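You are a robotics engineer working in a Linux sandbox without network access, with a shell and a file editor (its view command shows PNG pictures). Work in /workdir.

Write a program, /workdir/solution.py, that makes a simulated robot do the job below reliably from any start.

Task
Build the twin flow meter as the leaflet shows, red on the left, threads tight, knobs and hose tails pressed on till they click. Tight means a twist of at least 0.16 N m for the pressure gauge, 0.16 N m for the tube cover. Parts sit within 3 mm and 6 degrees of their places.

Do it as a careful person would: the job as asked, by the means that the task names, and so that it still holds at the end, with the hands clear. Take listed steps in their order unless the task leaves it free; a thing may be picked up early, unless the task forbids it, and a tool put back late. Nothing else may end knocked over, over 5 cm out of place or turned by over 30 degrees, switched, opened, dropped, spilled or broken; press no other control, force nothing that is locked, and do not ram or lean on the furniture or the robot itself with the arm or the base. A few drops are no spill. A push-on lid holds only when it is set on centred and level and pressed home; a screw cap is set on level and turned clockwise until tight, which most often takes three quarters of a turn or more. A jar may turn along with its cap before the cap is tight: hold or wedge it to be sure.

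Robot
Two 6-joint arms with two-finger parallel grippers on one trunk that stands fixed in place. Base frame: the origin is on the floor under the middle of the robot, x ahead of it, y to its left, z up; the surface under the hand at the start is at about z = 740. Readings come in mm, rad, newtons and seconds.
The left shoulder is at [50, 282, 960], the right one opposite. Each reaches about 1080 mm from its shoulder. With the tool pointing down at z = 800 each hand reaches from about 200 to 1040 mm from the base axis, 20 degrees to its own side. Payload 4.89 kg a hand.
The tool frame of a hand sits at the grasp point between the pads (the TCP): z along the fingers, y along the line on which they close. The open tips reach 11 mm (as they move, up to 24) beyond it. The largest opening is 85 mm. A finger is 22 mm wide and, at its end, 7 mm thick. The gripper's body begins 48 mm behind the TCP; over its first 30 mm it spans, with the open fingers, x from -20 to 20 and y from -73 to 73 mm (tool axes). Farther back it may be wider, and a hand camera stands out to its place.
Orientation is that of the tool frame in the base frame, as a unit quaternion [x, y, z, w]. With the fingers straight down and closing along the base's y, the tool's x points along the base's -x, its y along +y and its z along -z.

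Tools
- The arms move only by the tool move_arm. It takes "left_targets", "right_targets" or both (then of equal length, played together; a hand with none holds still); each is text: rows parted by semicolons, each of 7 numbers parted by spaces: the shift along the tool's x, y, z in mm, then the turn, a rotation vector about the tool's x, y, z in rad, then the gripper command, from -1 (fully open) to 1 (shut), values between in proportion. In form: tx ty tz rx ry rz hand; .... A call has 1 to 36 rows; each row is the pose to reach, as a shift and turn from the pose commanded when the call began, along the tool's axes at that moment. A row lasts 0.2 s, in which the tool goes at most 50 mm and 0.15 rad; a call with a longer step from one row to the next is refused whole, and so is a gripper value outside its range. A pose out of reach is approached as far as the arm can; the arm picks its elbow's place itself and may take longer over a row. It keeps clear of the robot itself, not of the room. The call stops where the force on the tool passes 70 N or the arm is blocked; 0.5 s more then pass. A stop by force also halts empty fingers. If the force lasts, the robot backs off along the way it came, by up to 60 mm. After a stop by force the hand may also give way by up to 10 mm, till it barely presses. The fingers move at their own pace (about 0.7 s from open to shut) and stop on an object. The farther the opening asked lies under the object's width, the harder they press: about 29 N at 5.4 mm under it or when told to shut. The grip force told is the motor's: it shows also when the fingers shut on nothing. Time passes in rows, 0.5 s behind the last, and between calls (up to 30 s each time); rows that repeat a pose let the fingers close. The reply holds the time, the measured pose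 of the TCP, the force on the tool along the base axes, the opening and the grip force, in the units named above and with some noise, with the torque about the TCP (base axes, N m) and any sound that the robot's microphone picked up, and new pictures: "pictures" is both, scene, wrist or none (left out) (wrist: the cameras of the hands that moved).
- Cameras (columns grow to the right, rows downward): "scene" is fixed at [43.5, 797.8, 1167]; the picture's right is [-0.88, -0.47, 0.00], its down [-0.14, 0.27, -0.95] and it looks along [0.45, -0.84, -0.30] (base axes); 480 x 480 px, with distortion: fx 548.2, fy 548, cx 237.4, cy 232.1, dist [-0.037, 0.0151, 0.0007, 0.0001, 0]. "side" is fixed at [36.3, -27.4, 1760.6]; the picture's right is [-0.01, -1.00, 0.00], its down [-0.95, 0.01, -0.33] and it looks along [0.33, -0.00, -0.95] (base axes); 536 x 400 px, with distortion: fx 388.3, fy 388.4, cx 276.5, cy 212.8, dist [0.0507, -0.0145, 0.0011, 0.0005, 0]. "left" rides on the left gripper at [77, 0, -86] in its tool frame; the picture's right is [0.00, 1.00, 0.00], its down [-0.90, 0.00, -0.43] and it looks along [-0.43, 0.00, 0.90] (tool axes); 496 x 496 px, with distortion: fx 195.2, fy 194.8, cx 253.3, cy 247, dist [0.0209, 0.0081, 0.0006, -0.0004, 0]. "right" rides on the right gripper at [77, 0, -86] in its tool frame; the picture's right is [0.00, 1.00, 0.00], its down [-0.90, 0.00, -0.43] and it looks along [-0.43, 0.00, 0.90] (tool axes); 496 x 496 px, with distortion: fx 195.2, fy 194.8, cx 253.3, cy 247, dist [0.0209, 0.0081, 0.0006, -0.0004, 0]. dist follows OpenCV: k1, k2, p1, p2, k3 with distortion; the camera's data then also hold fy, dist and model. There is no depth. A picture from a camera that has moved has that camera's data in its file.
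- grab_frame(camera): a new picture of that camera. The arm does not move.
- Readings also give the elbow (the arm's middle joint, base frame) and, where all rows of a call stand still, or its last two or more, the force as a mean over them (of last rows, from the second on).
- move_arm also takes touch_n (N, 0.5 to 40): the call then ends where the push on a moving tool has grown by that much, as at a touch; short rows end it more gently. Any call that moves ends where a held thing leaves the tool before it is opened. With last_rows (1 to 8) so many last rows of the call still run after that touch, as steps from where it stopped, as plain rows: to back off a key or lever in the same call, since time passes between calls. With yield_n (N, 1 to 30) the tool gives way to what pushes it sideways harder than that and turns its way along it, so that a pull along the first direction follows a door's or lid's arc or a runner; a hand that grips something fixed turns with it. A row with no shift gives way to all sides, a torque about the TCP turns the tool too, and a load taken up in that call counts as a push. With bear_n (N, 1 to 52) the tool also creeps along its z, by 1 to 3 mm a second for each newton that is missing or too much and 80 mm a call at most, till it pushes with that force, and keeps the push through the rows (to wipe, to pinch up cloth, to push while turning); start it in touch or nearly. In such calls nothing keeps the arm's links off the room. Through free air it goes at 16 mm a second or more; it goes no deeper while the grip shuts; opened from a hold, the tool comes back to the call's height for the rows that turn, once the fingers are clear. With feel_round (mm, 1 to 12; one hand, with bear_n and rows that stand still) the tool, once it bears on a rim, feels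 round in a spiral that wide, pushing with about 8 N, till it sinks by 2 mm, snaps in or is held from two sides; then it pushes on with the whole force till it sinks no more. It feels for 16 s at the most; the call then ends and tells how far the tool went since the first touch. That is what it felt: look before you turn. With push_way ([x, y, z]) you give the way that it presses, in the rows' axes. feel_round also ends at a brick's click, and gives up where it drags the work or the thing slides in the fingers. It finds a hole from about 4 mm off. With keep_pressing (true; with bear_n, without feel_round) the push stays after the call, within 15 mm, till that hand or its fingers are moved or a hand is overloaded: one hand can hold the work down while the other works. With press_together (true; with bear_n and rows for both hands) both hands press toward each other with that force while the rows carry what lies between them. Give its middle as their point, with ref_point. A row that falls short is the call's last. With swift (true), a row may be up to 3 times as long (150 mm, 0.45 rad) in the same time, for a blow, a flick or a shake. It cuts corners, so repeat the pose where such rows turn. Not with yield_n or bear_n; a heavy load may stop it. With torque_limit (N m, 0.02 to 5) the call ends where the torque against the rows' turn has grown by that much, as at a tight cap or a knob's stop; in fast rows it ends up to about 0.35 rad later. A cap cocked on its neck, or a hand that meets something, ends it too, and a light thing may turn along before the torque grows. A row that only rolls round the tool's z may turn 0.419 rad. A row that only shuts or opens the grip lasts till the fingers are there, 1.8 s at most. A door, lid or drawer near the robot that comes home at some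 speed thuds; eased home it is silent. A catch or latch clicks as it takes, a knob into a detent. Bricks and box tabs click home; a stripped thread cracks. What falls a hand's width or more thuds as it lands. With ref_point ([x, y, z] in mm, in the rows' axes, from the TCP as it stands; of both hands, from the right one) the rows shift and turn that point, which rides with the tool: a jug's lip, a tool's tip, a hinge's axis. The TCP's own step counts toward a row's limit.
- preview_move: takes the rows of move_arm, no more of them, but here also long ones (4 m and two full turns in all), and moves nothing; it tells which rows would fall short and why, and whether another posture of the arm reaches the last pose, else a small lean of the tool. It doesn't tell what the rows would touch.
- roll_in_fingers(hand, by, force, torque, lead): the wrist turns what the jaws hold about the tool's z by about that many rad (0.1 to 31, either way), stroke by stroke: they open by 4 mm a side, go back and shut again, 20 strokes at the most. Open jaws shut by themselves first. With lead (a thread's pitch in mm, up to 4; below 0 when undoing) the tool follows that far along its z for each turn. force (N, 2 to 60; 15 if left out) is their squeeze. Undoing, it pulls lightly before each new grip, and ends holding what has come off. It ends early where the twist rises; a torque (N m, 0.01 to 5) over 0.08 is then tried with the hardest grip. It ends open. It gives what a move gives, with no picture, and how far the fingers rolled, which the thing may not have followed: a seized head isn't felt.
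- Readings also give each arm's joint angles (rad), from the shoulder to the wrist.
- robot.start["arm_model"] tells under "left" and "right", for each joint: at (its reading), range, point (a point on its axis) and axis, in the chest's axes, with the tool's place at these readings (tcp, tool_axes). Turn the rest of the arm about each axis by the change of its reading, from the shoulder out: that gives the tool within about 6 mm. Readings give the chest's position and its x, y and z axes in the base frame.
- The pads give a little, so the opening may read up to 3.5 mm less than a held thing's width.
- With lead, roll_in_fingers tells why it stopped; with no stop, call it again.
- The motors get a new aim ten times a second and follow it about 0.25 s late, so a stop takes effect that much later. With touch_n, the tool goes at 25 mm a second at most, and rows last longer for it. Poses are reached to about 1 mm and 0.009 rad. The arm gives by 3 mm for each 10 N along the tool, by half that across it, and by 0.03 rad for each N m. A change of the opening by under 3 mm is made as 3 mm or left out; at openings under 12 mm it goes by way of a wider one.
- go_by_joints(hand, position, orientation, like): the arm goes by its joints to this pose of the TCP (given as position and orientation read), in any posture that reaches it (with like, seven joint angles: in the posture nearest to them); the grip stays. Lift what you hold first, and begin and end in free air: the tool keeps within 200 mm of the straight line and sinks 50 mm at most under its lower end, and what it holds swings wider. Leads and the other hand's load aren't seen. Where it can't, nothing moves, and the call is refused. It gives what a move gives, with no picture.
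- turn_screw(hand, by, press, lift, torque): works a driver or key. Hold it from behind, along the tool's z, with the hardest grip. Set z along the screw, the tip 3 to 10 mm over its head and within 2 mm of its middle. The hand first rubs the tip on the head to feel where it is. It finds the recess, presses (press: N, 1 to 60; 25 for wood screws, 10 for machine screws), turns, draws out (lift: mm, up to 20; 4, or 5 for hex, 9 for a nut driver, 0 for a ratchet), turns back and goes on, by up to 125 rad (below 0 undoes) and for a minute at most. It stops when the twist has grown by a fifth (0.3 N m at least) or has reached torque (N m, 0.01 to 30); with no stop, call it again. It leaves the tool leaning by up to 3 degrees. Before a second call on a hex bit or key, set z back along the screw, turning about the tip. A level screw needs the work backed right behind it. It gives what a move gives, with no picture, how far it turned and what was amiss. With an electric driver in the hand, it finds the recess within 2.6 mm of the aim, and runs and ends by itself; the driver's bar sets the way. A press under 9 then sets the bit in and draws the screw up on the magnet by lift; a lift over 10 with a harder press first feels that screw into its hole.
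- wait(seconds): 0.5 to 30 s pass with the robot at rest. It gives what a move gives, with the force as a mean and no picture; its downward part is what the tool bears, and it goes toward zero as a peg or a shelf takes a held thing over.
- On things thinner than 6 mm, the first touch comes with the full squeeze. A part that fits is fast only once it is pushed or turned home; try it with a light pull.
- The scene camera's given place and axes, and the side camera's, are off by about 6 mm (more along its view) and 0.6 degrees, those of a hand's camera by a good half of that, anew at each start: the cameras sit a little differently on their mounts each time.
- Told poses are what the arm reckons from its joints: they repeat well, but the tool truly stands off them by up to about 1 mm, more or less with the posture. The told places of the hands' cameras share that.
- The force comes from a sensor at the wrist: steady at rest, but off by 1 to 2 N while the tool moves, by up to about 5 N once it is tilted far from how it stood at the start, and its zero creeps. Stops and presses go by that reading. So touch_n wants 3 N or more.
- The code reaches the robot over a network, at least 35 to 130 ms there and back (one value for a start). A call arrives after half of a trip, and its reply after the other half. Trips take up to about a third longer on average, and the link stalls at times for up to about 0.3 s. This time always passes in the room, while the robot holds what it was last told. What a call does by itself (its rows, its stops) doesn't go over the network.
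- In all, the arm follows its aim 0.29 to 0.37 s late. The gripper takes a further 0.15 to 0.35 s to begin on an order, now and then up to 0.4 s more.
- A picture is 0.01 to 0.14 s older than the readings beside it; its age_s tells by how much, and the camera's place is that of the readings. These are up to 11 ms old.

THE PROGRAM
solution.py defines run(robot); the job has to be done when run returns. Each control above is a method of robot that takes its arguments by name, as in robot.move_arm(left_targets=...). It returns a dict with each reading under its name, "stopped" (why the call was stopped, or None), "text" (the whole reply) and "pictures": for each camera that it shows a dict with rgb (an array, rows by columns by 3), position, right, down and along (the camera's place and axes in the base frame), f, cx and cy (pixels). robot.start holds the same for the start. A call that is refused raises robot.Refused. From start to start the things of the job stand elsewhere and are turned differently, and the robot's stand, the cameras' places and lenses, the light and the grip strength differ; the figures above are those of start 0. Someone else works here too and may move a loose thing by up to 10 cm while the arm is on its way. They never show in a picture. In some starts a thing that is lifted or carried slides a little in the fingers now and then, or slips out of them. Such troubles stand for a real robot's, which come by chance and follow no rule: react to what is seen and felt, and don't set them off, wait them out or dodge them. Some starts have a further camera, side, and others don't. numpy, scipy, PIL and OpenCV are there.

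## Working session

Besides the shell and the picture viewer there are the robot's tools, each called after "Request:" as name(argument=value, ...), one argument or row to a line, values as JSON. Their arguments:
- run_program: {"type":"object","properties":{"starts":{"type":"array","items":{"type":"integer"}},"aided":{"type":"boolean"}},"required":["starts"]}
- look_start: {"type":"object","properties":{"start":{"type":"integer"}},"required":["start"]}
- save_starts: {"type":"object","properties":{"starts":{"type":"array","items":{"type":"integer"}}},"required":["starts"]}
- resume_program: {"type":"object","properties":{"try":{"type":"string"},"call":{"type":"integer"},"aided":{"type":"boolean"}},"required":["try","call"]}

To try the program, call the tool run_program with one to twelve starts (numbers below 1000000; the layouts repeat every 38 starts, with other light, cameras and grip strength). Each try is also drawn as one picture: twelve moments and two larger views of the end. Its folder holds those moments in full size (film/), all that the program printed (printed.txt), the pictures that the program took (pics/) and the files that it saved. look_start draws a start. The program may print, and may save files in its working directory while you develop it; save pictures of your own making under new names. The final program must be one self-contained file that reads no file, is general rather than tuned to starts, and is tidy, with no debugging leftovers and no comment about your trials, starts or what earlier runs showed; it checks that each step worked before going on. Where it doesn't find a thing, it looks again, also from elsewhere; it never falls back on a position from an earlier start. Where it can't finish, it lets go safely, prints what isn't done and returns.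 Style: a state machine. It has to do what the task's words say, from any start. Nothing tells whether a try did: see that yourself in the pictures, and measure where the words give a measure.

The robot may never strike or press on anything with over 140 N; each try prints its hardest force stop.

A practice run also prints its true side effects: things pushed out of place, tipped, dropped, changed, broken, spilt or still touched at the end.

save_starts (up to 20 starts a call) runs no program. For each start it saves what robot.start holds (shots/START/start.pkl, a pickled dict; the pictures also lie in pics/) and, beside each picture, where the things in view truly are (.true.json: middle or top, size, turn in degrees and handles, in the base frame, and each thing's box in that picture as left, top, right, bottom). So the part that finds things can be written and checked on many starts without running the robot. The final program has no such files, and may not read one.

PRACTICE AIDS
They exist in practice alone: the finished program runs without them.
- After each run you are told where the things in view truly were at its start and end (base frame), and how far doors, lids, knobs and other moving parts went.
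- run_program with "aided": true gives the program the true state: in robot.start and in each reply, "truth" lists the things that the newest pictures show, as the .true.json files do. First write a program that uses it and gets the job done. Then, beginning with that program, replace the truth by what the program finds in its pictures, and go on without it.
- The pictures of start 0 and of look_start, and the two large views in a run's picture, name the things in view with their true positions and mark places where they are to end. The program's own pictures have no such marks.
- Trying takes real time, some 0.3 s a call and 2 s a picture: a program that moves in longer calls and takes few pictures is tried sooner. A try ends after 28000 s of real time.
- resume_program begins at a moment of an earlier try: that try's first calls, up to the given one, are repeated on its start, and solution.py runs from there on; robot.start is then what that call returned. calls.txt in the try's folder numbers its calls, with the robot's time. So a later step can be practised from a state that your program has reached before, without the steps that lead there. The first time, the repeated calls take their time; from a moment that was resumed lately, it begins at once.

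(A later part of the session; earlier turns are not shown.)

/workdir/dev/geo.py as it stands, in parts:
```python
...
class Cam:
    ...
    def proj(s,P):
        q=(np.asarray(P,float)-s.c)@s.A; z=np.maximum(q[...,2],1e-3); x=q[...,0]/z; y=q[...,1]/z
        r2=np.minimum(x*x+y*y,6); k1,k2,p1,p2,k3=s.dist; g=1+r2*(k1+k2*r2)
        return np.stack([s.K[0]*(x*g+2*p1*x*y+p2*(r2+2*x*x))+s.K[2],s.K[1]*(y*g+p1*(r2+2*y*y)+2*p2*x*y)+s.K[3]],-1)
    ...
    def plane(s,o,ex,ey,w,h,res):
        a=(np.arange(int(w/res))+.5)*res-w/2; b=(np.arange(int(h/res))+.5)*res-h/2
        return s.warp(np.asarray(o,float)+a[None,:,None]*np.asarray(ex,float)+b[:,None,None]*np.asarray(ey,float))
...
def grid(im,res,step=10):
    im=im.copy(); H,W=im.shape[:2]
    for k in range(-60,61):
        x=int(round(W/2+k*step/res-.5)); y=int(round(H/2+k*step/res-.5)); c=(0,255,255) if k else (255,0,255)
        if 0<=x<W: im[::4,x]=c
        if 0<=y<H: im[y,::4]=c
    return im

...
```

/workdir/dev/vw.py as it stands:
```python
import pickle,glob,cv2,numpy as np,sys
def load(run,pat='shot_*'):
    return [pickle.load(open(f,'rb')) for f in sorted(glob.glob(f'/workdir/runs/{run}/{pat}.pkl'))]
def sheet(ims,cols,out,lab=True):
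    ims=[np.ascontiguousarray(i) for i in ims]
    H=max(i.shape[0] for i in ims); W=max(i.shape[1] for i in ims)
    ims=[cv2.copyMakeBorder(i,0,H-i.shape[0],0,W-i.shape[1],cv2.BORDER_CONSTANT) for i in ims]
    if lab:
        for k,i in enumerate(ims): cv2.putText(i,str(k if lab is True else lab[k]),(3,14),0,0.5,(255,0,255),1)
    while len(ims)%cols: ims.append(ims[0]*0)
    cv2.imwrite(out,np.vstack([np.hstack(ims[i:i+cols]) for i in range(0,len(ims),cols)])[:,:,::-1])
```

```bash
cd /workdir && cat runs/009_start7/log.txt | cut -c1-260 | sed 's/| None \[\]//' | sed 's/row //g'; cat runs/009_start45/log.txt | cut -c1-250 | sed 's/| None \[\]//'; grep -c . runs/009_start121/log.txt; grep SHORT runs/009_start121/log.txt | cut -c1-300
```

```text
park [620, 246, 1074] [0.068 0.195 1.532 1.73  1.569 0.   ]
   775 215 11, 12 ( | 12 (12: 
   775 260  | 
   775 310  | 
   900 215 4, 5, 6, 7,  | 12 (12: 
   900 260  | 
   900 310  | 
park [560, 380, 1070] [-0.19  -0.003  1.763  1.758  1.571  0.005]
   775 215 6, 7, 8, 9,  | 8, 9, 10, 11
   775 260  | 
   775 310  | 
   900 215 3, 4, 5, 6,  | 5, 6, 7, 8, 
   900 260 6, 7, 8, 9,  | 
   900 310  | 
park [420, 330, 1150] [-0.126 -0.349  1.836  1.487  1.571 -0.002]
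   775 215 7, 8, 9, 10, | 11, 12 (
   775 260  | 
   775 310  | 
   900 215 4, 5, 6, 7,  | 5, 6, 7, 8, 
   900 260  | 
   900 310 12 (12:  | 12 (12: 
park [400, 450, 1100] [-0.492 -0.429  2.011  1.576  1.571 -0.003]
   775 215 5, 6, 7, 8,  | 5, 6, 7, 8, 
   775 260 7, 8, 9, 10, | 10, 11, 12 (
   775 310  | 
   900 215 3, 4, 5, 6,  | 4, 5, 6, 7, 
   900 260 4, 5, 6, 7,  | 6, 7, 8, 9, 
   900 310 12 (12:  | 12 (12: 
park [200, 800, 1050] [-1.555 -0.239  2.016  1.775  1.567  0.   ]
   775 215 8, 9, 10, 11 | 8, 9, 10, 11
   775 260 8, 9, 10, 11 | 8, 9, 10, 11
   775 310 11, 12 ( | 11, 12 (
   900 215 7, 8, 9, 10, | 7, 8, 9, 10,
   900 260 7, 8, 9, 10, | 7, 8, 9, 10,
   900 310 9, 10, 11, 1 | 10, 11, 12 (
park [0, 850, 1050] [-2.021e+00 -1.620e-01  1.957e+00  1.791e+00  1.571e+00  2.000e-03]
   775 215 11, 12 ( | 11, 12 (
   775 260 12 (12:  | 12 (12: 
   775 310  | 
   900 215 10, 11, 12 ( | 10, 11, 12 (
   900 260 11, 12 ( | 11, 12 (
   900 310  | 
 18.4 l [419.6, 70.6, 969.3] F [1.6, -0.4, 0.2] T [0.08, 0.16, -0.14] w 18.0 q7 0.169 
 18.4 r [420.5, -14.5, 914.6] F [-0.1, -0.1, 0.3] T [0.03, 0.0, -0.05] w 10.3 q7 1.927 
touch 22.1 l [420.4, 24.5, 923.4] F [1.6, 0.4, 0.1] T [-0.03, 0.16, -0.13] w 18.0 q7 0.328 | stopped in 7 (left hand): the force on the tool changed by as much as was asked (hand on the other arm); the commanded pose now lies on the row's line, as far alon
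33.87041481883561 [1.6 0.4 0.1] [ 0.4 -0.2 -0.3]
shut 6.1 l [445.4, 0.1, 798.9] F [0.5, -0.3, 0.1] T [0.0, 0.05, 0.02] w 50.0 q7 0.588 
over 9.8 l [339.8, -0.2, 863.5] F [0.5, 0.3, -0.5] T [-0.05, 0.07, 0.01] w 50.0 q7 0.723 
touch 11.2 l [340.3, -0.1, 854.9] F [0.5, -0.4, 1.6] T [0.0, 0.03, 0.01] w 50.0 q7 0.721 | stopped in row 4 (left hand): the force on the tool changed by as much as was asked; the commanded pose now lies on the row's line, as far along as the tool go
   truth [('pressure gauge', [340.0, 0.0, 831.0], 0, -89.0)]
regrip 16.8 l [340.2, -0.4, 855.2] F [0.3, 0.5, -0.2] T [-0.06, 0.01, -0.04] w 49.3 q7 2.896 
turn0 20.7 l [340.1, -0.3, 853.7] F [0.5, 0.1, 0.0] T [-0.02, 0.06, 0.02] w 49.3 q7 -2.906 
   truth [('pressure gauge', [340.0, 0.0, 830.0], 0, -62.0)]
regrip 27.9 l [340.0, -0.4, 853.8] F [0.7, 0.0, -0.2] T [-0.04, 0.07, -0.01] w 49.6 q7 2.89 
turn1 31.4 l [340.6, -0.3, 852.9] F [0.2, -0.9, 2.6] T [0.39, -0.12, 0.04] w 49.6 q7 -2.908 
   truth [('pressure gauge', [340.0, 0.0, 829.0], 0, -34.0)]
regrip 38.8 l [340.3, -0.3, 852.4] F [0.7, -0.1, 0.1] T [0.01, 0.07, 0.01] w 50.0 q7 2.896 
turn2 45.3 l [340.5, -0.1, 851.3] F [0.1, 0.3, 0.0] T [-0.05, -0.04, 0.03] w 50.0 q7 -2.901 
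   truth [('pressure gauge', [340.0, 0.0, 827.0], 0, -6.0)]
regrip 52.6 l [340.4, -0.3, 851.6] F [0.5, -0.3, -0.2] T [0.02, 0.03, 0.02] w 50.0 q7 2.899 
turn3 54.9 l [339.9, -0.4, 851.2] F [1.1, -0.7, 0.4] T [0.08, 0.1, -0.23] w 50.0 q7 1.639 | stopped in row 9 (left hand): the torque grew by the amount asked; the commanded pose is now the measured one ['stopped in row 9 (left hand): the torque grew 
   truth [('pressure gauge', [340.0, 0.0, 827.0], 0, -79.0)]
rest 55.9 l [339.9, -0.4, 851.2] F [1.3, -0.6, 0.1] T [0.09, 0.15, -0.23] w 50.0 q7 1.639 
fine 56.8 l [339.9, -0.4, 851.2] F [1.0, -0.6, -0.1] T [0.06, 0.12, -0.03] w 50.0 q7 1.639 
fine 57.7 l [339.9, -0.4, 851.2] F [0.8, -0.6, 0.0] T [0.06, 0.12, 0.25] w 50.0 q7 1.637 
fine 58.6 l [339.9, -0.4, 851.2] F [0.9, -0.4, -0.4] T [0.03, 0.11, 0.24] w 50.0 q7 1.627 
fine 59.5 l [339.9, -0.3, 851.2] F [1.1, -0.3, -0.6] T [0.0, 0.14, 0.25] w 50.0 q7 1.616 
fine 60.4 l [339.9, -0.3, 851.2] F [0.9, -0.1, -0.6] T [-0.01, 0.11, 0.26] w 50.0 q7 1.606 
fine 61.3 l [339.9, -0.3, 851.2] F [0.9, -0.2, -0.2] T [0.0, 0.11, 0.25] w 50.0 q7 1.597 
fine 62.2 l [339.9, -0.3, 851.2] F [0.7, 0.1, 0.0] T [-0.06, 0.07, 0.27] w 50.0 q7 1.587 
fine 63.1 l [339.9, -0.3, 851.2] F [0.8, -0.1, 0.4] T [-0.03, 0.09, 0.28] w 50.0 q7 1.578 
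fine 64.0 l [339.9, -0.3, 851.2] F [0.8, 0.2, 0.0] T [-0.08, 0.1, 0.29] w 50.0 q7 1.536 
fine 64.9 l [339.8, -0.3, 851.2] F [0.3, -0.4, 0.3] T [0.01, 0.04, 0.32] w 50.0 q7 1.496 
fine 65.8 l [339.8, -0.3, 851.2] F [0.7, -0.6, 0.1] T [0.04, 0.1, 0.31] w 50.0 q7 1.454 
fine 66.7 l [339.9, -0.2, 851.2] F [1.3, -0.4, 0.1] T [0.01, 0.17, 0.97] w 50.0 q7 1.44 
fine 67.6 l [340.0, -0.1, 851.2] F [0.8, 0.0, 0.4] T [-0.02, 0.07, 0.66] w 49.6 q7 1.386 
fine 68.5 l [340.1, 0.0, 851.2] F [0.5, -0.5, -0.3] T [0.03, 0.02, 0.78] w 49.3 q7 1.346 
fine 69.4 l [340.3, 0.1, 851.2] F [1.5, -0.5, -0.2] T [0.03, 0.14, 0.98] w 49.3 q7 1.316 
fine 70.3 l [340.1, 0.0, 851.2] F [0.5, 0.1, -0.3] T [-0.02, 0.08, 1.27] w 49.3 q7 1.281 
   truth [('pressure gauge', [340.0, 0.0, 827.0], 0, -90.0)]
shut 78.0 l [448.0, 109.7, 836.1] F [1.3, 0.1, -0.1] T [-0.02, 0.17, 0.01] w 18.0 q7 0.407 
over 81.7 l [345.6, 65.5, 887.7] F [0.1, 0.2, 0.0] T [-0.05, 0.0, 0.01] w 18.0 q7 0.59 
touch 82.9 l [344.7, 65.5, 882.3] F [0.6, 0.0, -0.6] T [0.01, 0.14, -0.01] w 18.0 q7 0.59 | stopped in row 3 (left hand): the force on the tool changed by as much as was asked; the commanded pose now lies on the row's line, as far along as the tool g
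   truth [('flow tube', [345.0, 66.0, 839.0], 0, -91.0), ('flow tube', [448.0, -110.0, 792.0], 0, -90.0)]
feel 101.3 l [347.9, 66.6, 871.0] F [4.8, -3.0, 7.3] T [-0.27, -0.3, 0.01] w 17.7 q7 0.564 | None ['the left tool went since the first touch: [2.4, 0.9, -1.1]']
   truth [('flow tube', [344.0, 66.0, 828.0], 0, -78.0), ('flow tube', [448.0, -110.0, 792.0], 0, -90.0)]
shut 112.0 l [438.5, 175.0, 850.3] F [1.0, -0.1, 0.6] T [0.03, 0.14, 0.01] w 36.4 q7 0.274 
over 118.7 l [345.7, 65.5, 904.4] F [0.7, -0.1, -0.5] T [0.01, 0.09, 0.04] w 36.4 q7 0.593 
touch 120.0 l [346.1, 65.5, 898.1] F [0.8, -0.1, 0.1] T [0.0, 0.06, 0.02] w 36.4 q7 0.593 | stopped in row 3 (left hand): the force on the tool changed by as much as was asked; the commanded pose now lies on the row's line, as far along as the tool g
   truth [('tube cover', [347.0, 65.0, 850.0], 0, -90.0), ('tube cover', [440.0, -175.0, 801.0], 0, -90.0)]
feel 125.4 l [342.6, 66.3, 890.9] F [0.6, 0.4, 0.5] T [-0.12, -0.02, 0.0] w 36.4 q7 0.597 | stopped in row 2 (left hand): it sank and bears again, or is held from two sides; the commanded pose is now the measured one ['the left tool went since the fi
   truth [('tube cover', [344.0, 66.0, 842.0], 0, -90.0), ('tube cover', [440.0, -175.0, 801.0], 0, -90.0)]
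regrip 130.4 l [343.4, 66.9, 891.0] F [1.8, 2.7, 0.6] T [0.03, 0.11, -0.03] w 35.7 q7 2.896 
turn0 134.7 l [343.3, 66.6, 889.9] F [1.3, 1.4, -0.1] T [-0.05, 0.04, 0.02] w 35.7 q7 -2.899 
   truth [('tube cover', [344.0, 66.0, 841.0], 0, -62.0), ('tube cover', [440.0, -175.0, 801.0], 0, -90.0)]
regrip 141.3 l [343.6, 66.9, 890.1] F [2.7, 1.7, 0.1] T [-0.02, 0.03, 0.01] w 35.4 q7 2.901 
turn1 144.8 l [343.4, 66.4, 888.6] F [2.0, 0.6, -0.1] T [0.0, 0.15, 0.05] w 35.4 q7 -2.902 
   truth [('tube cover', [344.0, 66.0, 839.0], 0, -35.0), ('tube cover', [440.0, -175.0, 801.0], 0, -90.0)]
regrip 152.0 l [343.7, 66.6, 888.2] F [4.4, 1.7, -0.2] T [0.17, 0.02, 0.02] w 35.7 q7 2.904 
turn2 158.7 l [343.6, 66.3, 886.8] F [5.1, 1.9, -0.7] T [-0.1, 0.16, 0.05] w 35.7 q7 -2.902 
   truth [('tube cover', [344.0, 66.0, 838.0], 0, -7.0), ('tube cover', [440.0, -175.0, 801.0], 0, -90.0)]
regrip 166.3 l [343.7, 66.7, 887.4] F [4.8, 2.5, -0.2] T [-0.01, 0.0, 0.0] w 36.0 q7 2.901 
turn3 168.5 l [344.1, 66.8, 887.0] F [1.2, 0.3, 0.0] T [-0.01, 0.09, -0.17] w 36.0 q7 1.733 | stopped in row 8 (left hand): the torque grew by the amount asked; the commanded pose is now the measured one ['stopped in row 8 (left hand): the torque gre
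   truth [('tube cover', [344.0, 66.0, 838.0], 0, -74.0), ('tube cover', [440.0, -175.0, 801.0], 0, -90.0)]
rest 169.5 l [344.1, 66.8, 887.0] F [0.8, 0.1, -0.2] T [-0.01, 0.07, -0.16] w 36.0 q7 1.737 
fine 170.4 l [344.1, 66.8, 887.0] F [0.5, 0.0, -0.1] T [-0.03, 0.06, -0.02] w 36.0 q7 1.735 
fine 171.3 l [344.1, 66.8, 887.0] F [0.6, 0.1, -0.3] T [-0.06, 0.07, 0.2] w 36.0 q7 1.73 
fine 172.2 l [344.1, 66.8, 887.0] F [0.5, -0.2, -0.3] T [-0.03, 0.08, 0.2] w 36.0 q7 1.716 
fine 173.1 l [344.2, 66.8, 887.0] F [0.7, 0.3, -0.4] T [-0.09, 0.1, 0.21] w 36.0 q7 1.71 
fine 174.0 l [344.2, 66.8, 887.0] F [0.4, 0.0, -0.6] T [-0.04, 0.06, 0.21] w 36.0 q7 1.698 
fine 174.9 l [344.2, 66.8, 887.0] F [0.4, -0.1, -0.1] T [-0.03, 0.04, 0.22] w 36.0 q7 1.688 
fine 175.8 l [344.2, 66.7, 887.0] F [0.4, -0.2, -0.5] T [-0.01, 0.04, 0.22] w 36.0 q7 1.676 
fine 176.7 l [344.2, 66.7, 887.0] F [0.4, 0.1, -0.4] T [-0.07, 0.05, 0.22] w 36.0 q7 1.665 
fine 177.5 l [344.2, 66.7, 887.0] F [0.8, 0.1, -0.1] T [-0.04, 0.08, 0.24] w 36.0 q7 1.628 
fine 178.4 l [344.2, 66.7, 887.0] F [0.1, 0.0, -0.2] T [-0.06, 0.0, 0.25] w 36.0 q7 1.592 
fine 179.4 l [344.3, 66.7, 887.0] F [0.7, -0.2, 0.4] T [-0.03, 0.07, 0.3] w 36.0 q7 1.555 
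fine 180.3 l [344.3, 66.7, 887.0] F [0.1, -0.2, 0.1] T [-0.03, 0.0, 0.31] w 36.0 q7 1.508 
fine 181.2 l [344.3, 66.7, 886.9] F [0.4, -0.3, -0.1] T [0.0, 0.07, 0.3] w 36.0 q7 1.47 
fine 182.1 l [344.4, 66.7, 887.0] F [0.6, -0.2, -0.2] T [-0.01, 0.03, 0.29] w 35.7 q7 1.431 
fine 183.0 l [344.5, 66.8, 887.0] F [0.9, 0.5, -0.2] T [-0.09, 0.05, 0.85] w 35.7 q7 1.405 
fine 183.9 l [345.0, 67.0, 887.2] F [0.5, 0.0, -0.5] T [-0.02, 0.03, 1.05] w 35.4 q7 1.37 
   truth [('tube cover', [344.0, 66.0, 838.0], 0, -90.0), ('tube cover', [440.0, -175.0, 801.0], 0, -90.0)]
21
```

```bash
cd /workdir
cd dev && python3 -c "
from vw import *
S=load('009_start121')
print(len(S))
ims=[cv2.resize(S[3*k+j]['rgb'][10:300,125:380],None,fx=1.1,fy=1.1,interpolation=cv2.INTER_CUBIC) for j in (0,2) for k in range(7)]
ims+=[cv2.resize(S[3*k+1]['rgb'][190:400,160:345],None,fx=1.5,fy=1.5,interpolation=cv2.INTER_CUBIC) for k in range(7)]
sheet(ims,7,'/tmp/a.png')
S=load('009_start7')
sheet([s['rgb'] for s in S],4,'/tmp/b.png')
"
```

```text
21
```

View /tmp/a.png

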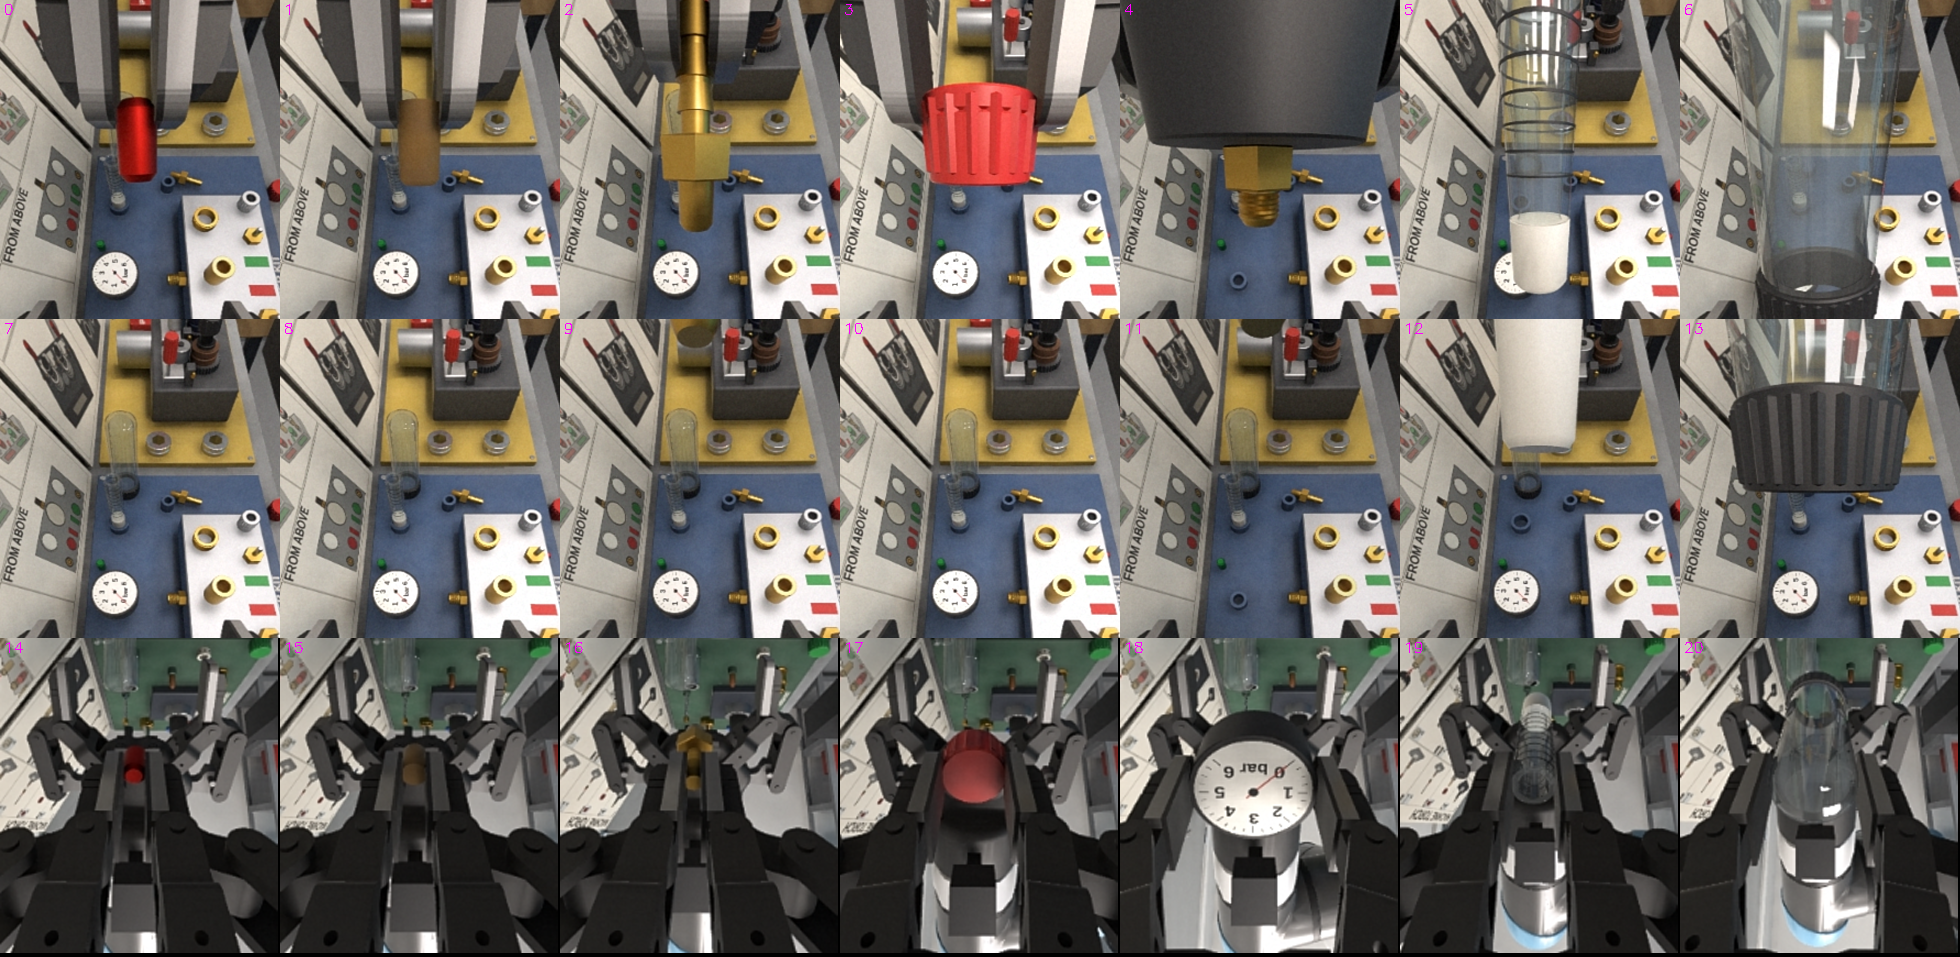

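View /tmp/b.png

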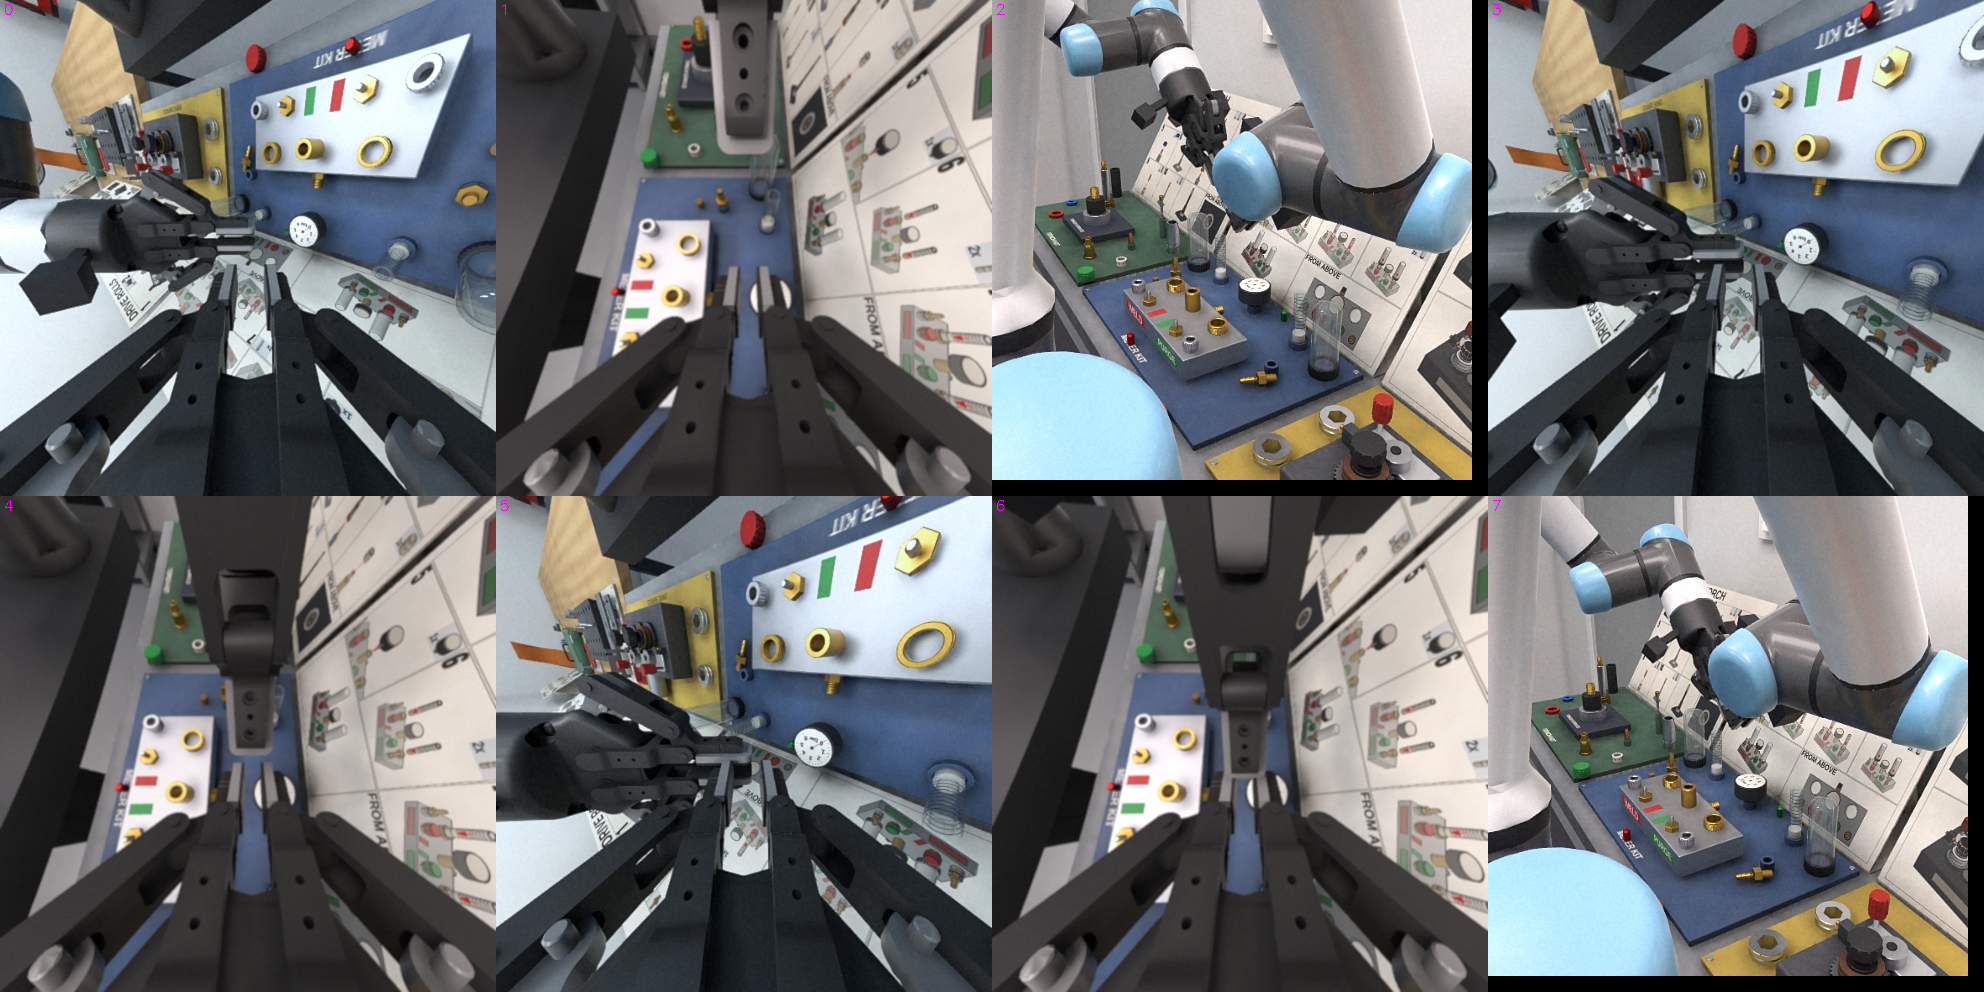

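```bash
cd /workdir/dev && python3 -c "
from vw import *
from geo import *
from scipy.spatial.transform import Rotation as Rot
S=load('009_start121')
dz=[763+24.2-759,763+24.2-759,788+24.4-775,752+23.4-749,784+20.2-775,822+24-792,835+22.4-801]
ims=[]
for k in range(7):
    d=S[3*k]; st=d['state']; p=np.array(st['right_position']); R=Rot.from_quat(st['right_orientation']).as_matrix()
    C=p+R[:,2]*dz[k]; c=Cam(d); print(np.linalg.norm(C-c.c).round(1))
    w,h,res=[(24,30,.06),(24,30,.06),(30,60,.1),(40,36,.1),(64,60,.16),(40,110,.18),(60,125,.2)][k]
    ims.append(grid(c.plane(C,R[:,1]*np.sign(R[:,1]@c.A[:,0]),R[:,2],w,h,res),res,5 if k<4 else 10))
sheet(ims,4,'/tmp/a.png')
"
```

```text
69.6
68.7
69.1
69.3
68.1
69.4
69.2
```

View /tmp/a.png

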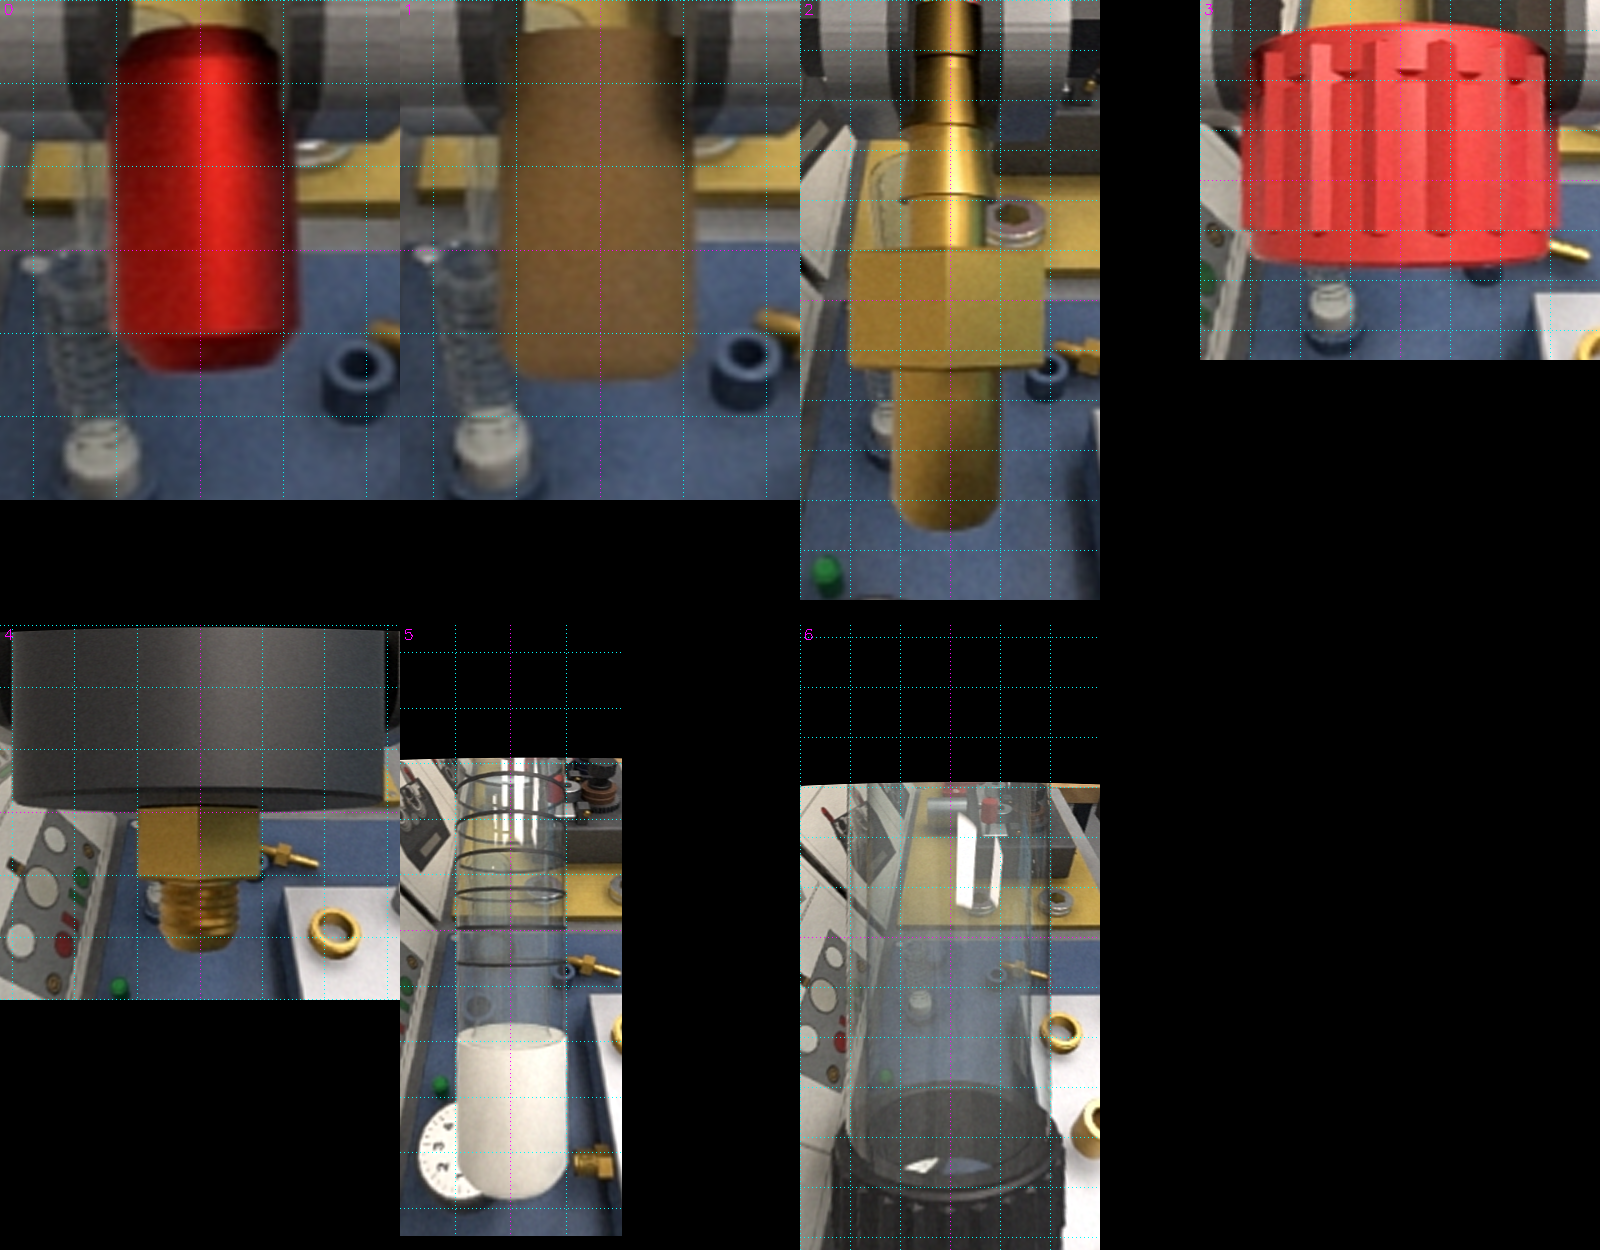

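```bash
cd /workdir/dev && python3 -c "
from vw import *
from geo import *
S=load('009_start121')
ims=[]
def z(im,x,y,r,g=.6):
    a=cv2.resize(im[y-r:y+r,x-r:x+r],(480,480),interpolation=cv2.INTER_CUBIC)
    return (255*(a/255.)**g).astype(np.uint8)
ims+=[z(S[0]['rgb'],249,137,45),z(S[3]['rgb'],251,138,45),z(S[1]['rgb'],249,275,20),z(S[4]['rgb'],249,275,20)]
T=load('006_start10')
for s in T:
    for t in s['truth']:
        if 'float' in t['name'] and t['tilt']>45:
            c=Cam(s); u,v=c.proj(np.array(t['centre'],float)); d=np.linalg.norm(c.c-t['centre'])
            if 20<u<476 and 20<v<270 and d<260: ims.append(z(s['rgb'],int(u),int(v),18,.8)); print(t['name'],d)
sheet(ims[:12],4,'/tmp/a.png')
"
```

```text
green float 232.32033918708026
green float 220.5976881111858
green float 229.43979602501395
red float 247.9647353959833
green float 258.7754431935148
red float 254.00978327615655
red float 220.7671624132538
green float 230.56868824712515
```

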